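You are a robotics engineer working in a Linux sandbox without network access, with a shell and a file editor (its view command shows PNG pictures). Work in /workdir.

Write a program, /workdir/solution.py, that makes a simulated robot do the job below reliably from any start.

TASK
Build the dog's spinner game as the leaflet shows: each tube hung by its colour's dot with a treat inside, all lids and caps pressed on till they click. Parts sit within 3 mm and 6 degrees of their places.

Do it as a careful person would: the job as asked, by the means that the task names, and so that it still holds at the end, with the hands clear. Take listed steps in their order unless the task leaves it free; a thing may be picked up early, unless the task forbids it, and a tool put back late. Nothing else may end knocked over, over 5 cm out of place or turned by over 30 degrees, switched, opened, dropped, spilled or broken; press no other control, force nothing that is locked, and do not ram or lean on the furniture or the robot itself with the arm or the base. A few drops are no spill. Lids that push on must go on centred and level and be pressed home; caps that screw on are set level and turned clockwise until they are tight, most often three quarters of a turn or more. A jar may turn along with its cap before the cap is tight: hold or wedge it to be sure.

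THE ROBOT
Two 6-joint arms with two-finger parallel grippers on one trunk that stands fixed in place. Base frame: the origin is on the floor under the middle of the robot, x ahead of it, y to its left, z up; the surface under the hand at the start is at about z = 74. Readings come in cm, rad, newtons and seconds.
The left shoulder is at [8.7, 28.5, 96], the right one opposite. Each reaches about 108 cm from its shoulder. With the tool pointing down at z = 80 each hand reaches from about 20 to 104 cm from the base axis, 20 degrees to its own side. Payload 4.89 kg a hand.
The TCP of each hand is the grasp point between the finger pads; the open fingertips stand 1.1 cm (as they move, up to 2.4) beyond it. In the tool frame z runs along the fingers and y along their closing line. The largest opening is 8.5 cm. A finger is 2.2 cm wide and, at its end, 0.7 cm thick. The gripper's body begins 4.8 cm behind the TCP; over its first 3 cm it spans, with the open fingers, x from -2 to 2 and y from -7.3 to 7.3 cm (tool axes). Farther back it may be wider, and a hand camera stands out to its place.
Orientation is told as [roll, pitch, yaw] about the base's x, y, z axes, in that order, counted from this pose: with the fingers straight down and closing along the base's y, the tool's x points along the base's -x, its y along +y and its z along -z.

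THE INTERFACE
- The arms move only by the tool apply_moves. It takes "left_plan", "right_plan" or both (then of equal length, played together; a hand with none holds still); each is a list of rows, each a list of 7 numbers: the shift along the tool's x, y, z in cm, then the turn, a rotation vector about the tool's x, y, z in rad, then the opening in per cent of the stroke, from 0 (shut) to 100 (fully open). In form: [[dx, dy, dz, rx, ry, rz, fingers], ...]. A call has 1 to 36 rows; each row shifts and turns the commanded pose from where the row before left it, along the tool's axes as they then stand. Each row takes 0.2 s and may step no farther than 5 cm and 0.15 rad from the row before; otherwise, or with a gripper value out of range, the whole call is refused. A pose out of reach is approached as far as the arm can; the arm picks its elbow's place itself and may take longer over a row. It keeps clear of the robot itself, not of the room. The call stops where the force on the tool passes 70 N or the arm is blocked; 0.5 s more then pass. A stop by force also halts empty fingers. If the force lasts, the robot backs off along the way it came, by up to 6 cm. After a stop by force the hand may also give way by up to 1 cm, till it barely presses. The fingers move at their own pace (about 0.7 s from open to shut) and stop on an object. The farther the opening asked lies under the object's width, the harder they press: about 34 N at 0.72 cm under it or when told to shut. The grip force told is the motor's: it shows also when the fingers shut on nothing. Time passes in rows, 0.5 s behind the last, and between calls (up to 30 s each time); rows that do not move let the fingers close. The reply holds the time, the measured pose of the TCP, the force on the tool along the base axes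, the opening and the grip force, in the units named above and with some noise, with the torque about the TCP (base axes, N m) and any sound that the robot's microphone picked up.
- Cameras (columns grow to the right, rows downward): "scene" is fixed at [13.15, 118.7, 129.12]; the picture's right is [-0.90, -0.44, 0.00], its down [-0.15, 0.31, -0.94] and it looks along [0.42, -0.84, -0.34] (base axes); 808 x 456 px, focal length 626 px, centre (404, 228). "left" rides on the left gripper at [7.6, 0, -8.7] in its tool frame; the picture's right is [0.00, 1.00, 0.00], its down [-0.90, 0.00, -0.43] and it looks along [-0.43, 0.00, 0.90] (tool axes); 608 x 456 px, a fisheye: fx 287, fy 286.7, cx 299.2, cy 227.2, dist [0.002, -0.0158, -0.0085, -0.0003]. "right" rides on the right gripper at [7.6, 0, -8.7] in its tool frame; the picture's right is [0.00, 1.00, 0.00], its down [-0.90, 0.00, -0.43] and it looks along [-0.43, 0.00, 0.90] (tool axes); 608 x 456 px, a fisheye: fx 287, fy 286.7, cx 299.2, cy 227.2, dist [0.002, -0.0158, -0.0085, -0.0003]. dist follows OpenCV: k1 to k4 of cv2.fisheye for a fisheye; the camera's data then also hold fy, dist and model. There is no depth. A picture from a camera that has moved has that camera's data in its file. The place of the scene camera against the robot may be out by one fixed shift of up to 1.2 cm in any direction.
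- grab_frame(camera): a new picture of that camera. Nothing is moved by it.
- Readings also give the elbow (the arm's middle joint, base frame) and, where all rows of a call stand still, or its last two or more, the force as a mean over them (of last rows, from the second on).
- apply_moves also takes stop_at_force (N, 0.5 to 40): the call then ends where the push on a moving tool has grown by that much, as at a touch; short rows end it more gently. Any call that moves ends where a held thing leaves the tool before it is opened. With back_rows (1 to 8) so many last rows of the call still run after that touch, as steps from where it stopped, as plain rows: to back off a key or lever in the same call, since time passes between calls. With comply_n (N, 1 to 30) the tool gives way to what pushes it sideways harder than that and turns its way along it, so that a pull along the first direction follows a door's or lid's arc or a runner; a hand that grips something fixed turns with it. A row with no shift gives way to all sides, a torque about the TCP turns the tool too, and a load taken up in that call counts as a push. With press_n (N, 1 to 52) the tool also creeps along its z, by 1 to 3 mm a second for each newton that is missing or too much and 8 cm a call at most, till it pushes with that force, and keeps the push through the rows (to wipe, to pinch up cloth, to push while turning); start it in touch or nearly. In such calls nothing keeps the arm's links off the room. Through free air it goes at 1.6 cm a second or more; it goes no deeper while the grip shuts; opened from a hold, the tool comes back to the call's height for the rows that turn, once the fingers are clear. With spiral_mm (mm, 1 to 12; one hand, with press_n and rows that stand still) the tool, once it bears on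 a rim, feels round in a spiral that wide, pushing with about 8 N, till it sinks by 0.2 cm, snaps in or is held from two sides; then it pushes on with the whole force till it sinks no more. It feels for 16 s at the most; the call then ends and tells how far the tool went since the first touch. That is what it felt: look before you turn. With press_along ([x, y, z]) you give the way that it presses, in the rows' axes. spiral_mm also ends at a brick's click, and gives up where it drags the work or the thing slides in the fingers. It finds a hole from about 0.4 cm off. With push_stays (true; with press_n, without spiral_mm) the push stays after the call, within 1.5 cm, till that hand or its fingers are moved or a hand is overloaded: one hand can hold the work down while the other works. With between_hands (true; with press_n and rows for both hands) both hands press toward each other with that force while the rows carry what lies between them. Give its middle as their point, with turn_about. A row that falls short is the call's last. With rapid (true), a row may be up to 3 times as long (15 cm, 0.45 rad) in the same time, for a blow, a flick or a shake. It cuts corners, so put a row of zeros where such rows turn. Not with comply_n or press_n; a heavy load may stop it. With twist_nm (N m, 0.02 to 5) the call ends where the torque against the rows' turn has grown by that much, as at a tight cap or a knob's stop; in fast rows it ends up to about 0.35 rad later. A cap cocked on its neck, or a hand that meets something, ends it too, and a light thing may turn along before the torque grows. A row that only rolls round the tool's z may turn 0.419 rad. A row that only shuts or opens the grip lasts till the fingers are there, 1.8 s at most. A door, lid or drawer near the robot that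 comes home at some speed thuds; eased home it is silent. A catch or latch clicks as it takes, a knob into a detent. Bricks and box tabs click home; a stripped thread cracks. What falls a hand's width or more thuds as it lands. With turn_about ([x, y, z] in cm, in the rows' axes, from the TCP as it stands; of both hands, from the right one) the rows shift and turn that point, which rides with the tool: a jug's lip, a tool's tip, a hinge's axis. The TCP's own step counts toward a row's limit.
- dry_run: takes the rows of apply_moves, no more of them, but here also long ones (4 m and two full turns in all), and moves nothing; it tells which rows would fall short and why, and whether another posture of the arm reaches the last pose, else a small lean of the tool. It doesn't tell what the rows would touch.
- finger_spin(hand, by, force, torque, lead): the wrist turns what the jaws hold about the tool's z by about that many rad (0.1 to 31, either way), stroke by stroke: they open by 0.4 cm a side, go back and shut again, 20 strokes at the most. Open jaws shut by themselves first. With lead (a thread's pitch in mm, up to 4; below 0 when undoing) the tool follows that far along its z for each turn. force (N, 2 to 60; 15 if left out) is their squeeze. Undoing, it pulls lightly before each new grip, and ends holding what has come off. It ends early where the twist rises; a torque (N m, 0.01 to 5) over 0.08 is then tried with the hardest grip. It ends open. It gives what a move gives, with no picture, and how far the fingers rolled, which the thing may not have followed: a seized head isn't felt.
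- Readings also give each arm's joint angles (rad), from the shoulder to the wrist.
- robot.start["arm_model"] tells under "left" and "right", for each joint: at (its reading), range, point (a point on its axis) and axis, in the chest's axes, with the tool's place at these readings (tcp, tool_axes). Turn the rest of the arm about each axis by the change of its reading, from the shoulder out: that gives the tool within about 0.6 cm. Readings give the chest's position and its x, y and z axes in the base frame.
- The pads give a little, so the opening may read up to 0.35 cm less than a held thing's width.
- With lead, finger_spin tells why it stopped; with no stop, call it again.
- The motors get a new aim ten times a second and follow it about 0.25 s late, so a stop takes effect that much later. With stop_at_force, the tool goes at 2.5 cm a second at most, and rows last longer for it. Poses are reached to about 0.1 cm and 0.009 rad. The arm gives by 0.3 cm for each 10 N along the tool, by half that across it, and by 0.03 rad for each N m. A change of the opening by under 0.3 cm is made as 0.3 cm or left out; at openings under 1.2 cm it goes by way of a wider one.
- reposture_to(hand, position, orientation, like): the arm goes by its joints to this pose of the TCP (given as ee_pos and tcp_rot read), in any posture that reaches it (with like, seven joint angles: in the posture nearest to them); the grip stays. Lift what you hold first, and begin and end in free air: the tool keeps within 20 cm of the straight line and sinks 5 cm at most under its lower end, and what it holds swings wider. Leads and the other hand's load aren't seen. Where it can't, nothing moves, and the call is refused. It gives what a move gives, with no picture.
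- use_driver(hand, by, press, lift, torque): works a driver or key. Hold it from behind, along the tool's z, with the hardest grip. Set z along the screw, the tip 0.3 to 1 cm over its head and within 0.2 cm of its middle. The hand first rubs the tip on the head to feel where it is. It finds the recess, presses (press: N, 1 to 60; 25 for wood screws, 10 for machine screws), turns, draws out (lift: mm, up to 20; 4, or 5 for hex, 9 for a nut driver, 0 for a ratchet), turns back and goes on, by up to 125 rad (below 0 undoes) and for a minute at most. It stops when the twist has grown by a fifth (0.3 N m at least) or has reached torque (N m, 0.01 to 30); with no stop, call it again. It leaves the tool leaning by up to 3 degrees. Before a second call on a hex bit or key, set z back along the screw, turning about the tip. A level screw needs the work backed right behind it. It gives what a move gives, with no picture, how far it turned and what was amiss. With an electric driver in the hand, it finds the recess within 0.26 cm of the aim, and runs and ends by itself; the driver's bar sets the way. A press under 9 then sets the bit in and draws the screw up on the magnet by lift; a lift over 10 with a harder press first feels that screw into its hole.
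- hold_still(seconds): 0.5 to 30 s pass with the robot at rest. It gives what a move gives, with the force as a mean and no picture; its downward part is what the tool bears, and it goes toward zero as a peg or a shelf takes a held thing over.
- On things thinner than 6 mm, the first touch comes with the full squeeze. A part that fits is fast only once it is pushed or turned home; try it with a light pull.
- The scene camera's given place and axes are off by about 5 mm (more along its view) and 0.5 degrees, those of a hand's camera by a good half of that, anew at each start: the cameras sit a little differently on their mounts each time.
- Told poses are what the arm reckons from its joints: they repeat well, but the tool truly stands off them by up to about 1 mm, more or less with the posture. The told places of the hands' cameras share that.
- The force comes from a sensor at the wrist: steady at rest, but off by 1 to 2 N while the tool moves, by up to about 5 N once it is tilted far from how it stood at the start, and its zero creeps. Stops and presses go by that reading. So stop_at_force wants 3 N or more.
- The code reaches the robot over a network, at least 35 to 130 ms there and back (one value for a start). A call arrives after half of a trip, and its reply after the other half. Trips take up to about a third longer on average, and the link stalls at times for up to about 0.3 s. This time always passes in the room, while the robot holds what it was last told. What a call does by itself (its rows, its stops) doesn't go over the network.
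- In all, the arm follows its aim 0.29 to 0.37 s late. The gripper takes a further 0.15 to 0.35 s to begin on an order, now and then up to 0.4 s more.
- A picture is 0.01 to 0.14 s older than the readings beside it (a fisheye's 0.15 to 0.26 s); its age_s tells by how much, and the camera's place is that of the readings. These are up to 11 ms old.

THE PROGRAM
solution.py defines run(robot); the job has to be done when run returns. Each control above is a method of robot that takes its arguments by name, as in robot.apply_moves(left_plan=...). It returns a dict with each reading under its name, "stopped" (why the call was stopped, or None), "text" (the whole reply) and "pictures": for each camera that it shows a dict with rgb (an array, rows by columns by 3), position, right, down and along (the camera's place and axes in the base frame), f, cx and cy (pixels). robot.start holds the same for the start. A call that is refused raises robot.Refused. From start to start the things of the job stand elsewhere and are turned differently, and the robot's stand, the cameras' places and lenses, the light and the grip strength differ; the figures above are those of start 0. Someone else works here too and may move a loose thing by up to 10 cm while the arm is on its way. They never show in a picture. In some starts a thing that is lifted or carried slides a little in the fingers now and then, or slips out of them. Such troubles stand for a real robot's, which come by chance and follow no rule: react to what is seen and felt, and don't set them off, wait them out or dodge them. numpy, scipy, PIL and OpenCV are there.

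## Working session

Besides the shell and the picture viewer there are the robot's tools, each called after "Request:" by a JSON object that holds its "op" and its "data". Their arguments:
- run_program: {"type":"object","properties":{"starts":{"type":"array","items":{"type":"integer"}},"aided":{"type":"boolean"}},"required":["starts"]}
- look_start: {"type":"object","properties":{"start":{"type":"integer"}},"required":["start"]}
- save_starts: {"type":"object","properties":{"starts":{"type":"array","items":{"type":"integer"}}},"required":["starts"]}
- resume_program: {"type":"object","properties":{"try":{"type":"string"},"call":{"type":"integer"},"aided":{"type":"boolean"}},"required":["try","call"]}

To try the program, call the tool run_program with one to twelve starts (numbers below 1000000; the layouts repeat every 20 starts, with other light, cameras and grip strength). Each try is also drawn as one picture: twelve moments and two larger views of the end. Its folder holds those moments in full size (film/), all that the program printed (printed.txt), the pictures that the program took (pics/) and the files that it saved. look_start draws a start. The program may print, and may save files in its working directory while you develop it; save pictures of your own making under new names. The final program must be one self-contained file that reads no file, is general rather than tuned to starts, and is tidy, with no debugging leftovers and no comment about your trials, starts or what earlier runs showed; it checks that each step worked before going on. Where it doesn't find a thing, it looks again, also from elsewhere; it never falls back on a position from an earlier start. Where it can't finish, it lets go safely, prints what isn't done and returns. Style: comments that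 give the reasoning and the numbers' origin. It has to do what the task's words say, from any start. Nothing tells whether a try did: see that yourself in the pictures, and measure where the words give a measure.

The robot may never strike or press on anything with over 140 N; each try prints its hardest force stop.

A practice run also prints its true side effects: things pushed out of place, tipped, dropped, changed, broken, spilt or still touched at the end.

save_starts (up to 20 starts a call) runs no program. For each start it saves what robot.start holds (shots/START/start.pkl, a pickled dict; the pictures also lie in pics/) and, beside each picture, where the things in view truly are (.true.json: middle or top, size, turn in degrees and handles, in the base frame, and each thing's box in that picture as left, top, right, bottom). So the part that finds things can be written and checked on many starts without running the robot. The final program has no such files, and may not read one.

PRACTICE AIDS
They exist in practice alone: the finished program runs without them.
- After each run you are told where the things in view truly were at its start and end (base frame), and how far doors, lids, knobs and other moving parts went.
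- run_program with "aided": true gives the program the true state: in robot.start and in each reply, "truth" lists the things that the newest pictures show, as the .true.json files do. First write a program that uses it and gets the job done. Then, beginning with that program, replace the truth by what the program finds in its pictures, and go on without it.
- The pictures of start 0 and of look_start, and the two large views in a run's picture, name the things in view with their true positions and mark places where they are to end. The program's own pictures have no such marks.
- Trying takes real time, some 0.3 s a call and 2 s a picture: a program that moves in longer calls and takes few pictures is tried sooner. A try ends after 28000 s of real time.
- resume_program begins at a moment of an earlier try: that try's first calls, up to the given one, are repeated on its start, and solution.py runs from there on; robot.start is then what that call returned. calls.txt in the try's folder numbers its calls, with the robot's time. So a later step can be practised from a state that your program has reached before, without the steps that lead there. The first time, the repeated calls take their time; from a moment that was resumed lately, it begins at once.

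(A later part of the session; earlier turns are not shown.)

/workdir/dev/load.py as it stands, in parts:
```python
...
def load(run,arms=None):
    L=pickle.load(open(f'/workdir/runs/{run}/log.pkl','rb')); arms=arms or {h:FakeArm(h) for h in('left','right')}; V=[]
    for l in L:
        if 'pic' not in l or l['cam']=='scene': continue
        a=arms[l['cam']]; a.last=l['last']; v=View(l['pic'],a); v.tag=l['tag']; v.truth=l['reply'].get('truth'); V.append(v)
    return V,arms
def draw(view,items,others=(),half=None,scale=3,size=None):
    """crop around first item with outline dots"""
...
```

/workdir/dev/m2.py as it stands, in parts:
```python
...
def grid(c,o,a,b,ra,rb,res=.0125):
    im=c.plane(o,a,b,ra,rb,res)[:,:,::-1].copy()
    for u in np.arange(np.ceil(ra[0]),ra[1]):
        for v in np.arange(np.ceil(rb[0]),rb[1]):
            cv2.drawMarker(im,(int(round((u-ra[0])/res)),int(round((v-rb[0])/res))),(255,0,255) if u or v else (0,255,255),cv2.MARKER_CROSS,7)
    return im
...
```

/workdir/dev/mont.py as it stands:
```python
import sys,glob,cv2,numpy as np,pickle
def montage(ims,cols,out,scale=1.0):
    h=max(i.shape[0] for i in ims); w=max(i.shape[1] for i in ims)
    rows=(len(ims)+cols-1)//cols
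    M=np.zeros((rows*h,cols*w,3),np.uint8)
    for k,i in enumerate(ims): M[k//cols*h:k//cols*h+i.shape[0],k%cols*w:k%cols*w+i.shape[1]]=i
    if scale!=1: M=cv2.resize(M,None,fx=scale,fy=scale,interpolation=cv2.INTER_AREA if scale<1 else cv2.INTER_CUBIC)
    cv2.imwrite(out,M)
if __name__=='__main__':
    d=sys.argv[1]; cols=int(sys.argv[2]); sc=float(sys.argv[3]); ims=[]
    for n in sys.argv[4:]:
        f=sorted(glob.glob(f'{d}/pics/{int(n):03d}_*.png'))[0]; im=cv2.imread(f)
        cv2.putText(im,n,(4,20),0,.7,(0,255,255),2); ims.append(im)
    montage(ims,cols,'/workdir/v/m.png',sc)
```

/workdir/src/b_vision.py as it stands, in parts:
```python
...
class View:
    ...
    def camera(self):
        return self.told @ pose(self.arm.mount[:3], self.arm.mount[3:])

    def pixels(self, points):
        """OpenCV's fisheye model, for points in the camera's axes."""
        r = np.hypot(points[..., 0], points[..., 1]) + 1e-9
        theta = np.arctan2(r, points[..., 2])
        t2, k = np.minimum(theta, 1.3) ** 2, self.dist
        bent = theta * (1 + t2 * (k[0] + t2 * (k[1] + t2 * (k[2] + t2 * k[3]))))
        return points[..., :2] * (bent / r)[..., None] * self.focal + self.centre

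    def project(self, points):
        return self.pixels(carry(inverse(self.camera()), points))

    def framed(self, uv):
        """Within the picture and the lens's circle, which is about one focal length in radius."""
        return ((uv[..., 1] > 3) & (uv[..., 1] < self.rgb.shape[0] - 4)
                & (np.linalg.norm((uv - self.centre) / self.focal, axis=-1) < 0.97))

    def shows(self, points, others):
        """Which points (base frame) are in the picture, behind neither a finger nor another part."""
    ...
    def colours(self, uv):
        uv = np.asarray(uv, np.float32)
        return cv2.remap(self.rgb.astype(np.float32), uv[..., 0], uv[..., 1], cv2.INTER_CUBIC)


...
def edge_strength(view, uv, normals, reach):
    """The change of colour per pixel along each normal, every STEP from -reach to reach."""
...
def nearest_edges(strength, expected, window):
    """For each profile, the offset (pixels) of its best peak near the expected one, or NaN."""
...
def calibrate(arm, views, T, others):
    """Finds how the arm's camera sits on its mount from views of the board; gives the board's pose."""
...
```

View /workdir/v/m.png

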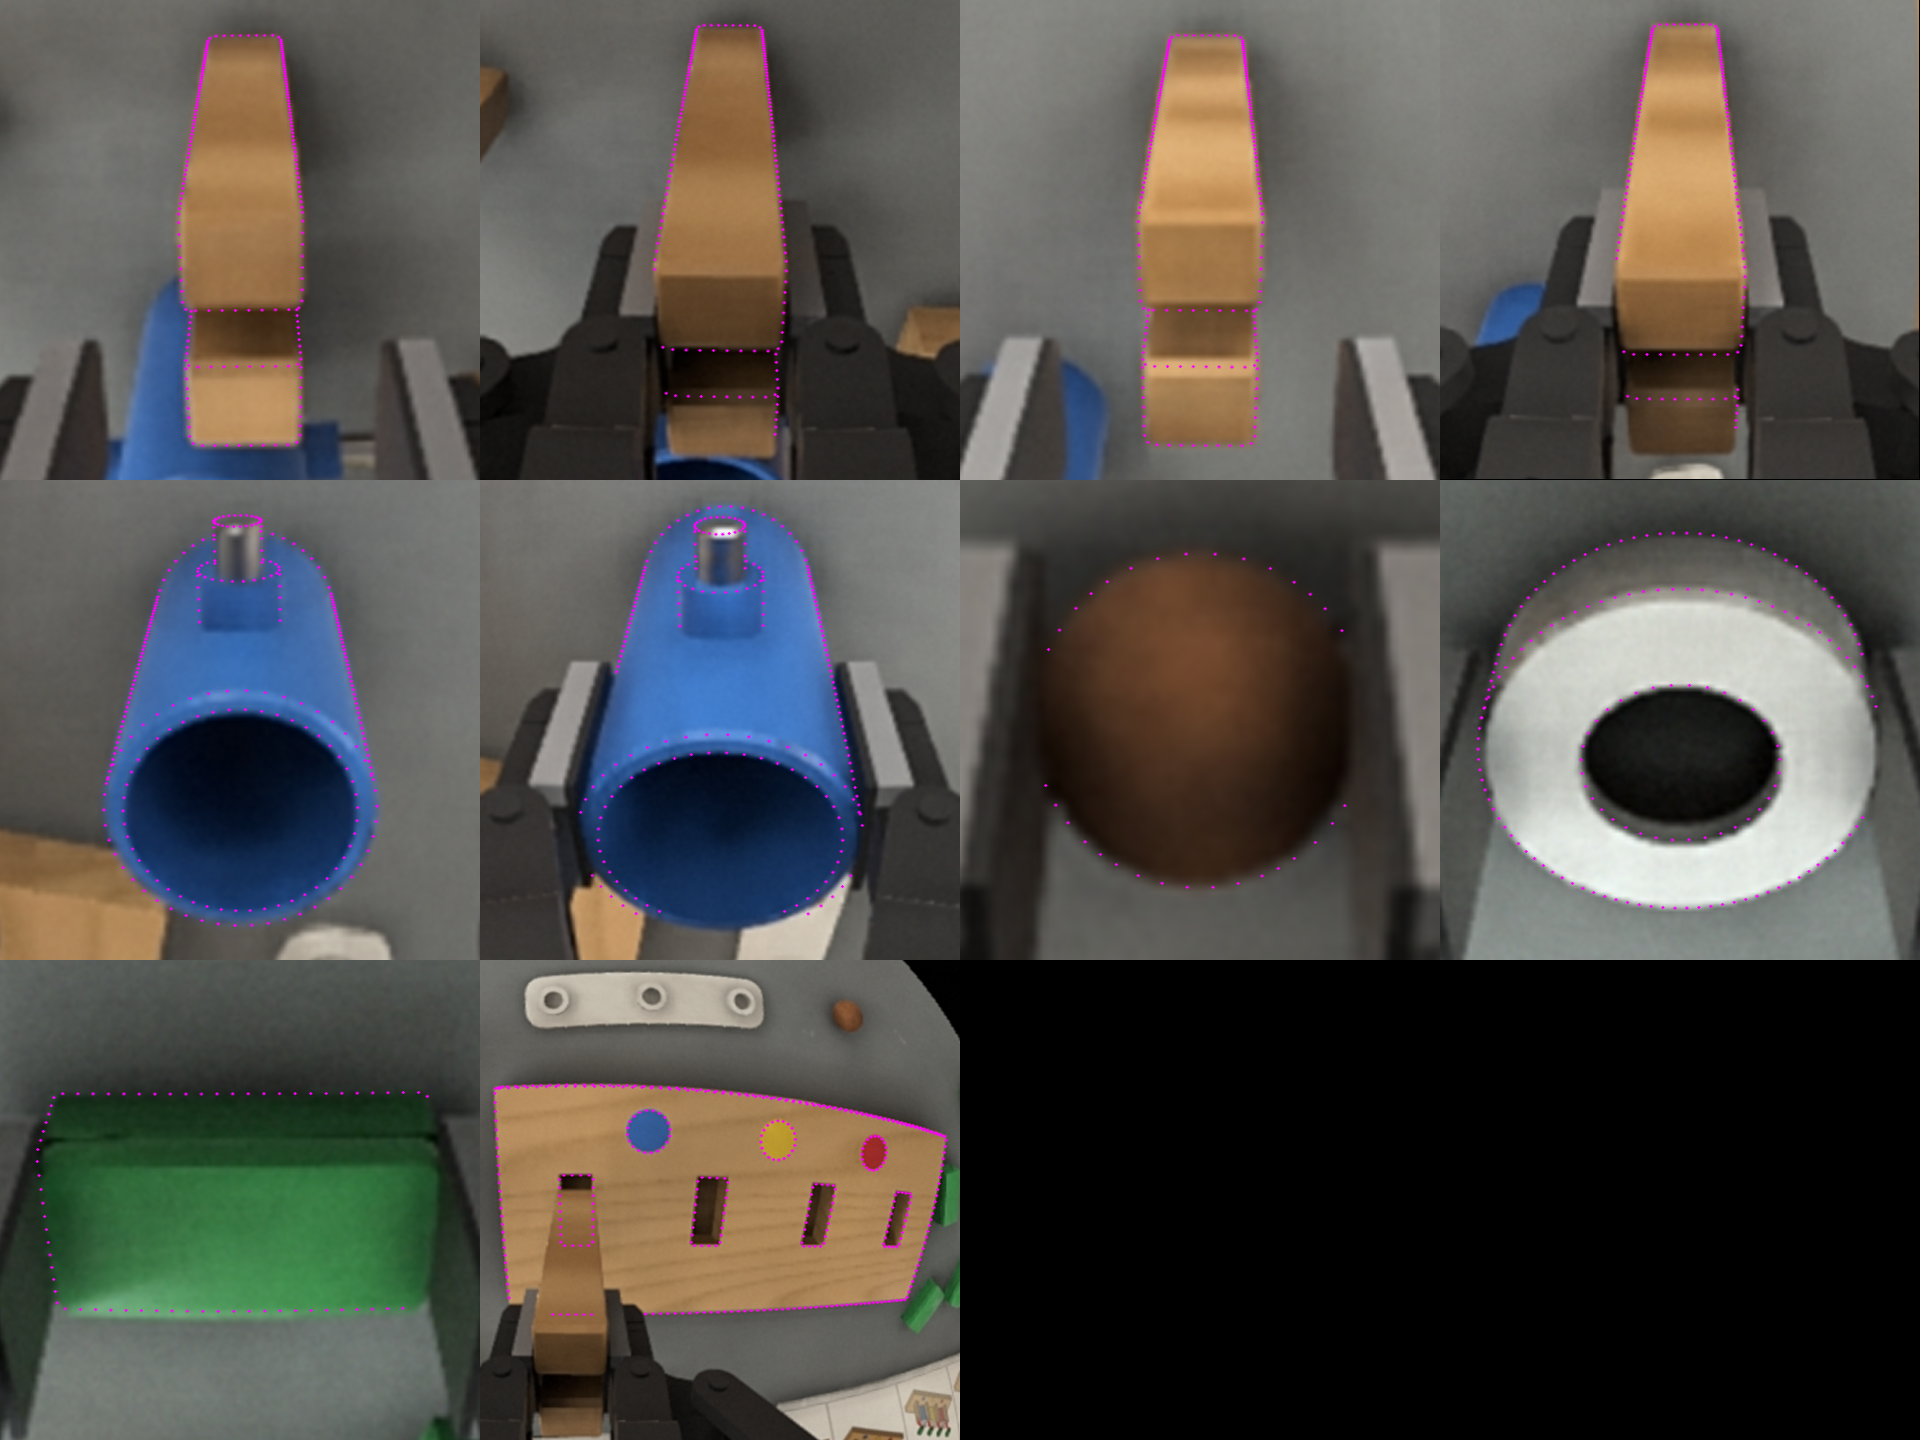

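```bash
cd /workdir/dev && cat > t2.py <<'E'
from load import *
V3,arms=load('003_start0'); V4,_=load('004_start0',arms); V5,_=load('005_start0',arms)
B={}
for h,V in (('right',V3),('left',V4)):
    T=level((72.8,5.4,74),-94*DEG); vs=[v for v in V if v.tag=='board']
    for k in range(2): T,s=calibrate(arms[h],vs,T,())
    B[h]=T
LAY=pickle.load(open('layouts.pkl','rb'))
def closeviews(kind,xy,h,dmax=22):
    c=np.array([*xy,74+SHAPES[kind].centre[2]])
    vs=[v for v in V3+V4 if v.arm.name==h and np.linalg.norm(v.camera()[:3,3]-c)<dmax and v.shows(c[None],())[0]]
    return sorted(vs,key=lambda v:np.linalg.norm(v.camera()[:3,3]-c))
if __name__=='__main__':
    ims=[]
    for kind,xy,yaw,h,n in [('cap',(64.4,29.2),-64,'left',4),('lid',(61.3,39.2),0,'left',4),('post',(57.2,-25.3),171,'right',4)]:
        vs=closeviews(kind,xy,h,30)
        T,s=fit(SHAPES[kind],level((*xy,B[h][2,3]),yaw*DEG),vs,[.4,.4,0,0,0,.08*(kind!='lid')]); print(kind,len(vs),T[:3,3],s)
        for v in vs[:n]:
            if kind=='post':
                top=Shape([box((-.9,.9),(-2.1,2.1),(8.5,11.2))]); top.points=top.points[:1]; top.n1=top.n1[:1];top.n2=top.n2[:1];top.tangents=top.tangents[:1]
                ims.append(draw(v,[(top,T),(SHAPES[kind],T)],size=480))
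            else: ims.append(draw(v,[(SHAPES[kind],T)],size=480))
    montage(ims,4,'/workdir/v/m.png')
E
python3 t2.py
```

```text
cap 11 [64.481 29.342 73.985] 0.5955816036588886
lid 12 [61.369 39.287 73.985] 0.7233644280605467
post 7 [ 57.273 -25.358  74.069] 0.8042680641817783
```

View /workdir/v/m.png

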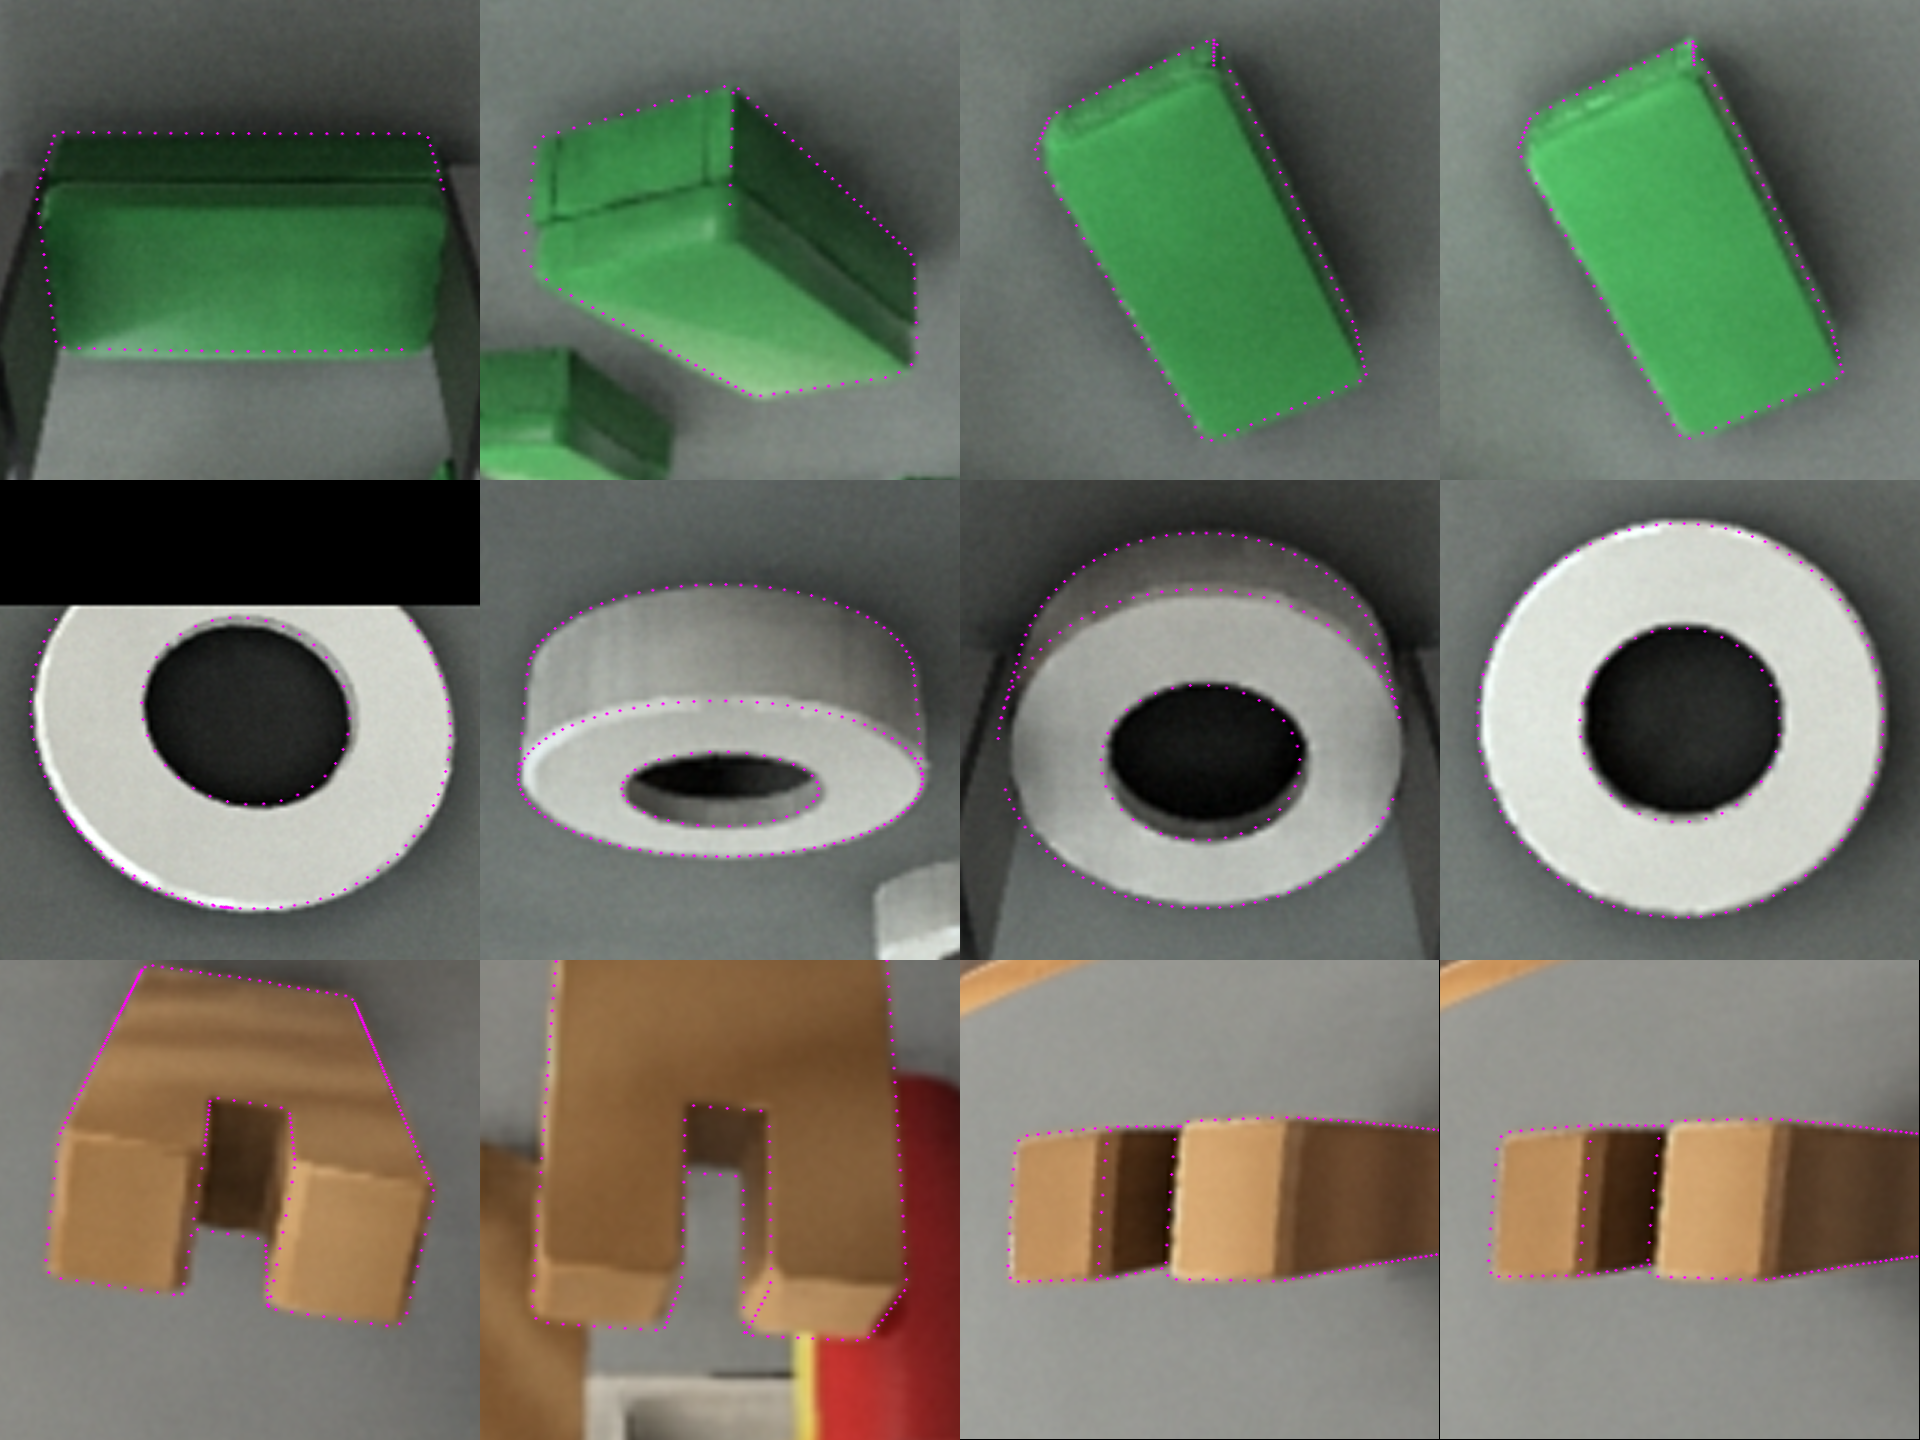

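```bash
cd /workdir/dev && python3 - <<'E'
import re
s=open('/workdir/src/a_geometry.py').read()
s=s.replace("""        # A bevel (45 degrees) or a facet of a round face shows only against the background.
        shown = (front1 != front2) | (front1 & ((bend < 0.3) | (bend == 1)))
        rounded = ((bend > 0.9) & (bend < 1))[:, None]
        tangents = np.where(rounded, unit""","""        rounded = (bend > 0.8) & (bend < 1)  # a facet of a round face shows only as a silhouette
        shown = (front1 != front2) | (front1 & ~rounded)
        tangents = np.where(rounded[:, None], unit""")
open('/workdir/src/a_geometry.py','w').write(s)
E
cat > t3.py <<'E'
from t2 import *
def score(sh,T,v):
    T,_=fit(sh,T,[v],[.15,.15,.08,0,0,.02]); 
    M=inverse(v.camera())@T; P,t=sh.outline(inverse(M)[:3,3]); ok=v.shows(carry(T,P),()); P,t=P[ok],t[ok]
    uv=v.pixels(carry(M,P)); n=unit(v.pixels(carry(M,P+.01*t))-uv)[:,::-1]*[1,-1]
    g=edge_strength(v,uv,n,3); f=nearest_edges(g,0*uv[:,0],2.5)
    return np.nanmean(np.exp(-.5*(f/.4)**2))
def post(c=.2,cb=.1,hx=.9,hy=2.1,fk=.5,fl=9.):
    pr=np.array([[x,y,z] for x in(-hx,hx) for y,z in[(fk,0),(hy-cb,0),(hy,cb),(hy,11.2-c),(hy-c,11.2),(fk+c,11.2),(fk,11.2-c)]])
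    return Shape([pr,pr*[1,-1,1],box((-hx,hx),(-fk,fk),(0,fl))])
def cap(r=.2,hx=1.25,hy=2.45,h=1.7):
    a=np.linspace(0,np.pi/2,5); ball=np.array([[np.cos(p)*np.cos(q),np.cos(p)*np.sin(q),np.sin(p)] for p in a for q in a])*r+[hx-r,hy-r,h-r]
    return Shape([np.vstack([rectangle(hx,hy,0),rectangle(hx,hy,1.)]+[ball*[i,j,1] for i in(1,-1) for j in (1,-1)])])
def lid(R=2.45,b=.05,r=1.2,h=1.4): return Shape([lathe((R,0),(R,h-b),(R-b,h))],[circle(r,h,36)])
def tube(R=2.1,r=1.8,h=9.2): return Shape([lathe((R,0),(R,h))]+tube_solids()[1:],[circle(r,h)])
if __name__=='__main__':
  for f,kind,xy,yaw,h,extra,scan in [(post,'post',(57.27,-25.36),171,'right',[6,7],dict(c=[.1,.15,.2,.25],cb=[.001,.1,.2,.3],hx=[.87,.9,.93],hy=[2.07,2.1,2.13],fk=[.45,.5,.55],fl=[8.9,9,9.1])),
     (cap,'cap',(64.48,29.34),-64,'left',[29],dict(r=[.08,.12,.16,.2,.25,.3],hx=[1.17,1.2,1.23,1.25,1.28],hy=[2.37,2.4,2.43,2.45,2.48],h=[1.6,1.7,1.8])),
     (lid,'lid',(61.37,39.29),0,'left',[23],dict(R=[2.42,2.45,2.48],b=[.001,.04,.08,.12],r=[1.17,1.2,1.23],h=[1.35,1.4,1.45])),
     (tube,'tube',(63.7,-17.1),97.6,'right',[12,13],dict(R=[2.04,2.07,2.1,2.13],r=[1.77,1.8,1.83,1.86],h=[9.1,9.2,9.3]))]:
    vs=closeviews(kind,xy,h,30)[:5]+[V5[i] for i in extra]; T=level((*xy,B[h][2,3]),yaw*DEG)
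    for k,vals in scan.items():
        print(kind,k,{x:round(float(np.mean([score(f(**{k:x}),T,v) for v in vs])),3) for x in vals})
E
python3 t3.py
```

```text
post c {0.1: 0.57, 0.15: 0.643, 0.2: 0.562, 0.25: 0.583}
post cb {0.001: 0.572, 0.1: 0.562, 0.2: 0.561, 0.3: 0.551}
post hx {0.87: 0.581, 0.9: 0.562, 0.93: 0.443}
post hy {2.07: 0.57, 2.1: 0.562, 2.13: 0.547}
post fk {0.45: 0.624, 0.5: 0.562, 0.55: 0.572}
post fl {8.9: 0.559, 9: 0.562, 9.1: 0.556}
cap r {0.08: 0.549, 0.12: 0.601, 0.16: 0.645, 0.2: 0.663, 0.25: 0.659, 0.3: 0.608}
cap hx {1.17: 0.524, 1.2: 0.605, 1.23: 0.624, 1.25: 0.663, 1.28: 0.562}
cap hy {2.37: 0.666, 2.4: 0.661, 2.43: 0.673, 2.45: 0.663, 2.48: 0.609}
cap h {1.6: 0.504, 1.7: 0.663, 1.8: 0.471}
lid R {2.42: 0.502, 2.45: 0.54, 2.48: 0.531}
lid b {0.001: 0.618, 0.04: 0.542, 0.08: 0.609, 0.12: 0.674}
lid r {1.17: 0.491, 1.2: 0.54, 1.23: 0.559}
lid h {1.35: 0.56, 1.4: 0.54, 1.45: 0.499}
tube R {2.04: 0.436, 2.07: 0.515, 2.1: 0.61, 2.13: 0.608}
tube r {1.77: 0.619, 1.8: 0.61, 1.83: 0.587, 1.86: 0.554}
tube h {9.1: 0.601, 9.2: 0.61, 9.3: 0.575}
```

```bash
cd /workdir/dev && python3 - <<'E'
s=open('/workdir/src/a_geometry.py').read()
a=s.index('def post_solids():'); b=s.index('def tube_solids')
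s=s[:a]+'''def post_solids():
    """Two prongs of full length, their tips bevelled by 1.5 mm, and the web between them."""
    outline = [(0.5, 0), (2.0, 0), (2.1, 0.1), (2.1, POST_TOP - 0.15), (1.95, POST_TOP),
               (0.65, POST_TOP), (0.5, POST_TOP - 0.15)]
    prong = np.array([(x, y, z) for x in (-0.9, 0.9) for y, z in outline])
    return [prong, prong * [1, -1, 1], box((-0.9, 0.9), (-0.5, 0.5), (0, FORK_FLOOR))]


def cap_solid():
    """A box of 2.5 x 4.9 x 1.7 with its upper edges rounded by 2 mm."""
    rounding = [rectangle(1.05 + 0.2 * np.cos(a), 2.25 + 0.2 * np.cos(a), 1.5 + 0.2 * np.sin(a))
                for a in np.linspace(0, np.pi / 2, 4)]
    return np.vstack([rectangle(1.25, 2.45, 0)] + rounding)


'''+s[b:]
a=s.index('def bevelled'); b=s.index('class Solid')
s=s[:a]+s[b:]
s=s.replace("Shape([lathe((2.45, 0), (2.45, 1.4))], [circle(1.2, 1.4, 36)])","Shape([lathe((2.45, 0), (2.45, 1.3), (2.35, 1.4))], [circle(1.2, 1.4, 36)])")
s=s.replace("Shape([np.vstack([rectangle(1.25, 2.45, 0), rectangle(1.25, 2.45, 1.45), rectangle(1.0, 2.2, 1.7)])])","Shape([cap_solid()])")
s=s.replace("(-4.8, -7)), lathe((3.75, -6), (3.75, -14), count=16)","(-5.2, -7)), lathe((3.75, -6.8), (3.75, -14), count=16)")
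open('/workdir/src/a_geometry.py','w').write(s)
E
python3 t1.py | tail -9
cat > t4.py <<'E'
from load import *
ims=[]
for st in [3,12,14,19]:
    V,arms=load(f'009_start{st}')
    for a in arms.values(): a.mount[2]=-.4
    S=[v for v in V if v.tag=='survey']
    xs=np.arange(30,110,.25); ys=np.arange(-75,60,.25); P=grid(xs,ys,[74.])
    acc=[]
    for v in S:
        uv=v.project(P); ok=v.framed(uv)&(uv[:,1]<258)
        c=v.colours(uv.reshape(len(xs),len(ys),2)).reshape(-1,3)
        sat=np.ptp(c,axis=1)/(c.max(1)+1); m=ok&(sat<.2)&(P[:,0]>45)&(P[:,0]<85)&(abs(P[:,1])<45)
        ref=np.median(c[m],0); c=c/ref; c[~ok]=np.nan; acc.append(c)
    acc=np.array(acc)
    import warnings; warnings.simplefilter('ignore')
    for im in (np.nanmedian(acc,0),np.repeat(np.nanmin(acc.min(2),0)[:,None],3,1)):
        ims.append(np.nan_to_num(im*120).clip(0,255).astype(np.uint8).reshape(len(xs),len(ys),3)[::-1,::-1,::-1].copy())
montage(ims,2,'/workdir/v/m.png',1.1)
E
python3 t4.py
```

```text
post 0 [ 57.333 -16.54   74.07 ] 92.2 0.86 tool [-0.103 -0.066 14.92 ] free z [-0.01  -0.     0.018] 0.86 0.09
post 1 [ 57.335 -16.678  74.07 ] 91.4 0.89 tool [ 0.017 -0.028  9.55 ] free z [ 0.019  0.001 -0.024] 0.89 0.08
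post 6 [ 57.282 -25.336  74.07 ] 170.4 0.88 tool [-0.086 -0.016 14.93 ] free z [ 0.002  0.006 -0.013] 0.89 0.07
post 7 [ 57.241 -25.283  74.07 ] 171.2 0.89 tool [-0.069 -0.093  9.52 ] free z [ 0.001  0.007 -0.008] 0.89 0.08
tube 12 [ 63.702 -17.109  74.07 ] 97.7 0.79 tool [-0.083 -0.013 12.95 ] free z [-0.002  0.019 -0.052] 0.83 0.11
tube 13 [ 63.762 -17.058  74.07 ] 97.6 0.7 tool [-0.041 -0.04   7.62 ] free z [-0.001  0.005 -0.01 ] 0.67 0.1
treat 19 [59.799 11.971 74.07 ] 0.0 0.81 tool [-0.035  0.02   2.72 ] free z [ 0.087 -0.03  -0.12 ] 0.88 0.02
lid 23 [61.471 39.291 73.985] 0.0 0.75 tool [-0.015  0.099  2.455] free z [0.003 0.064 0.118] 0.91 0.09
cap 29 [64.665 29.414 73.985] -64.0 0.74 tool [-0.153  0.152  2.474] free z [0.002 0.017 0.02 ] 0.76 0.03
```

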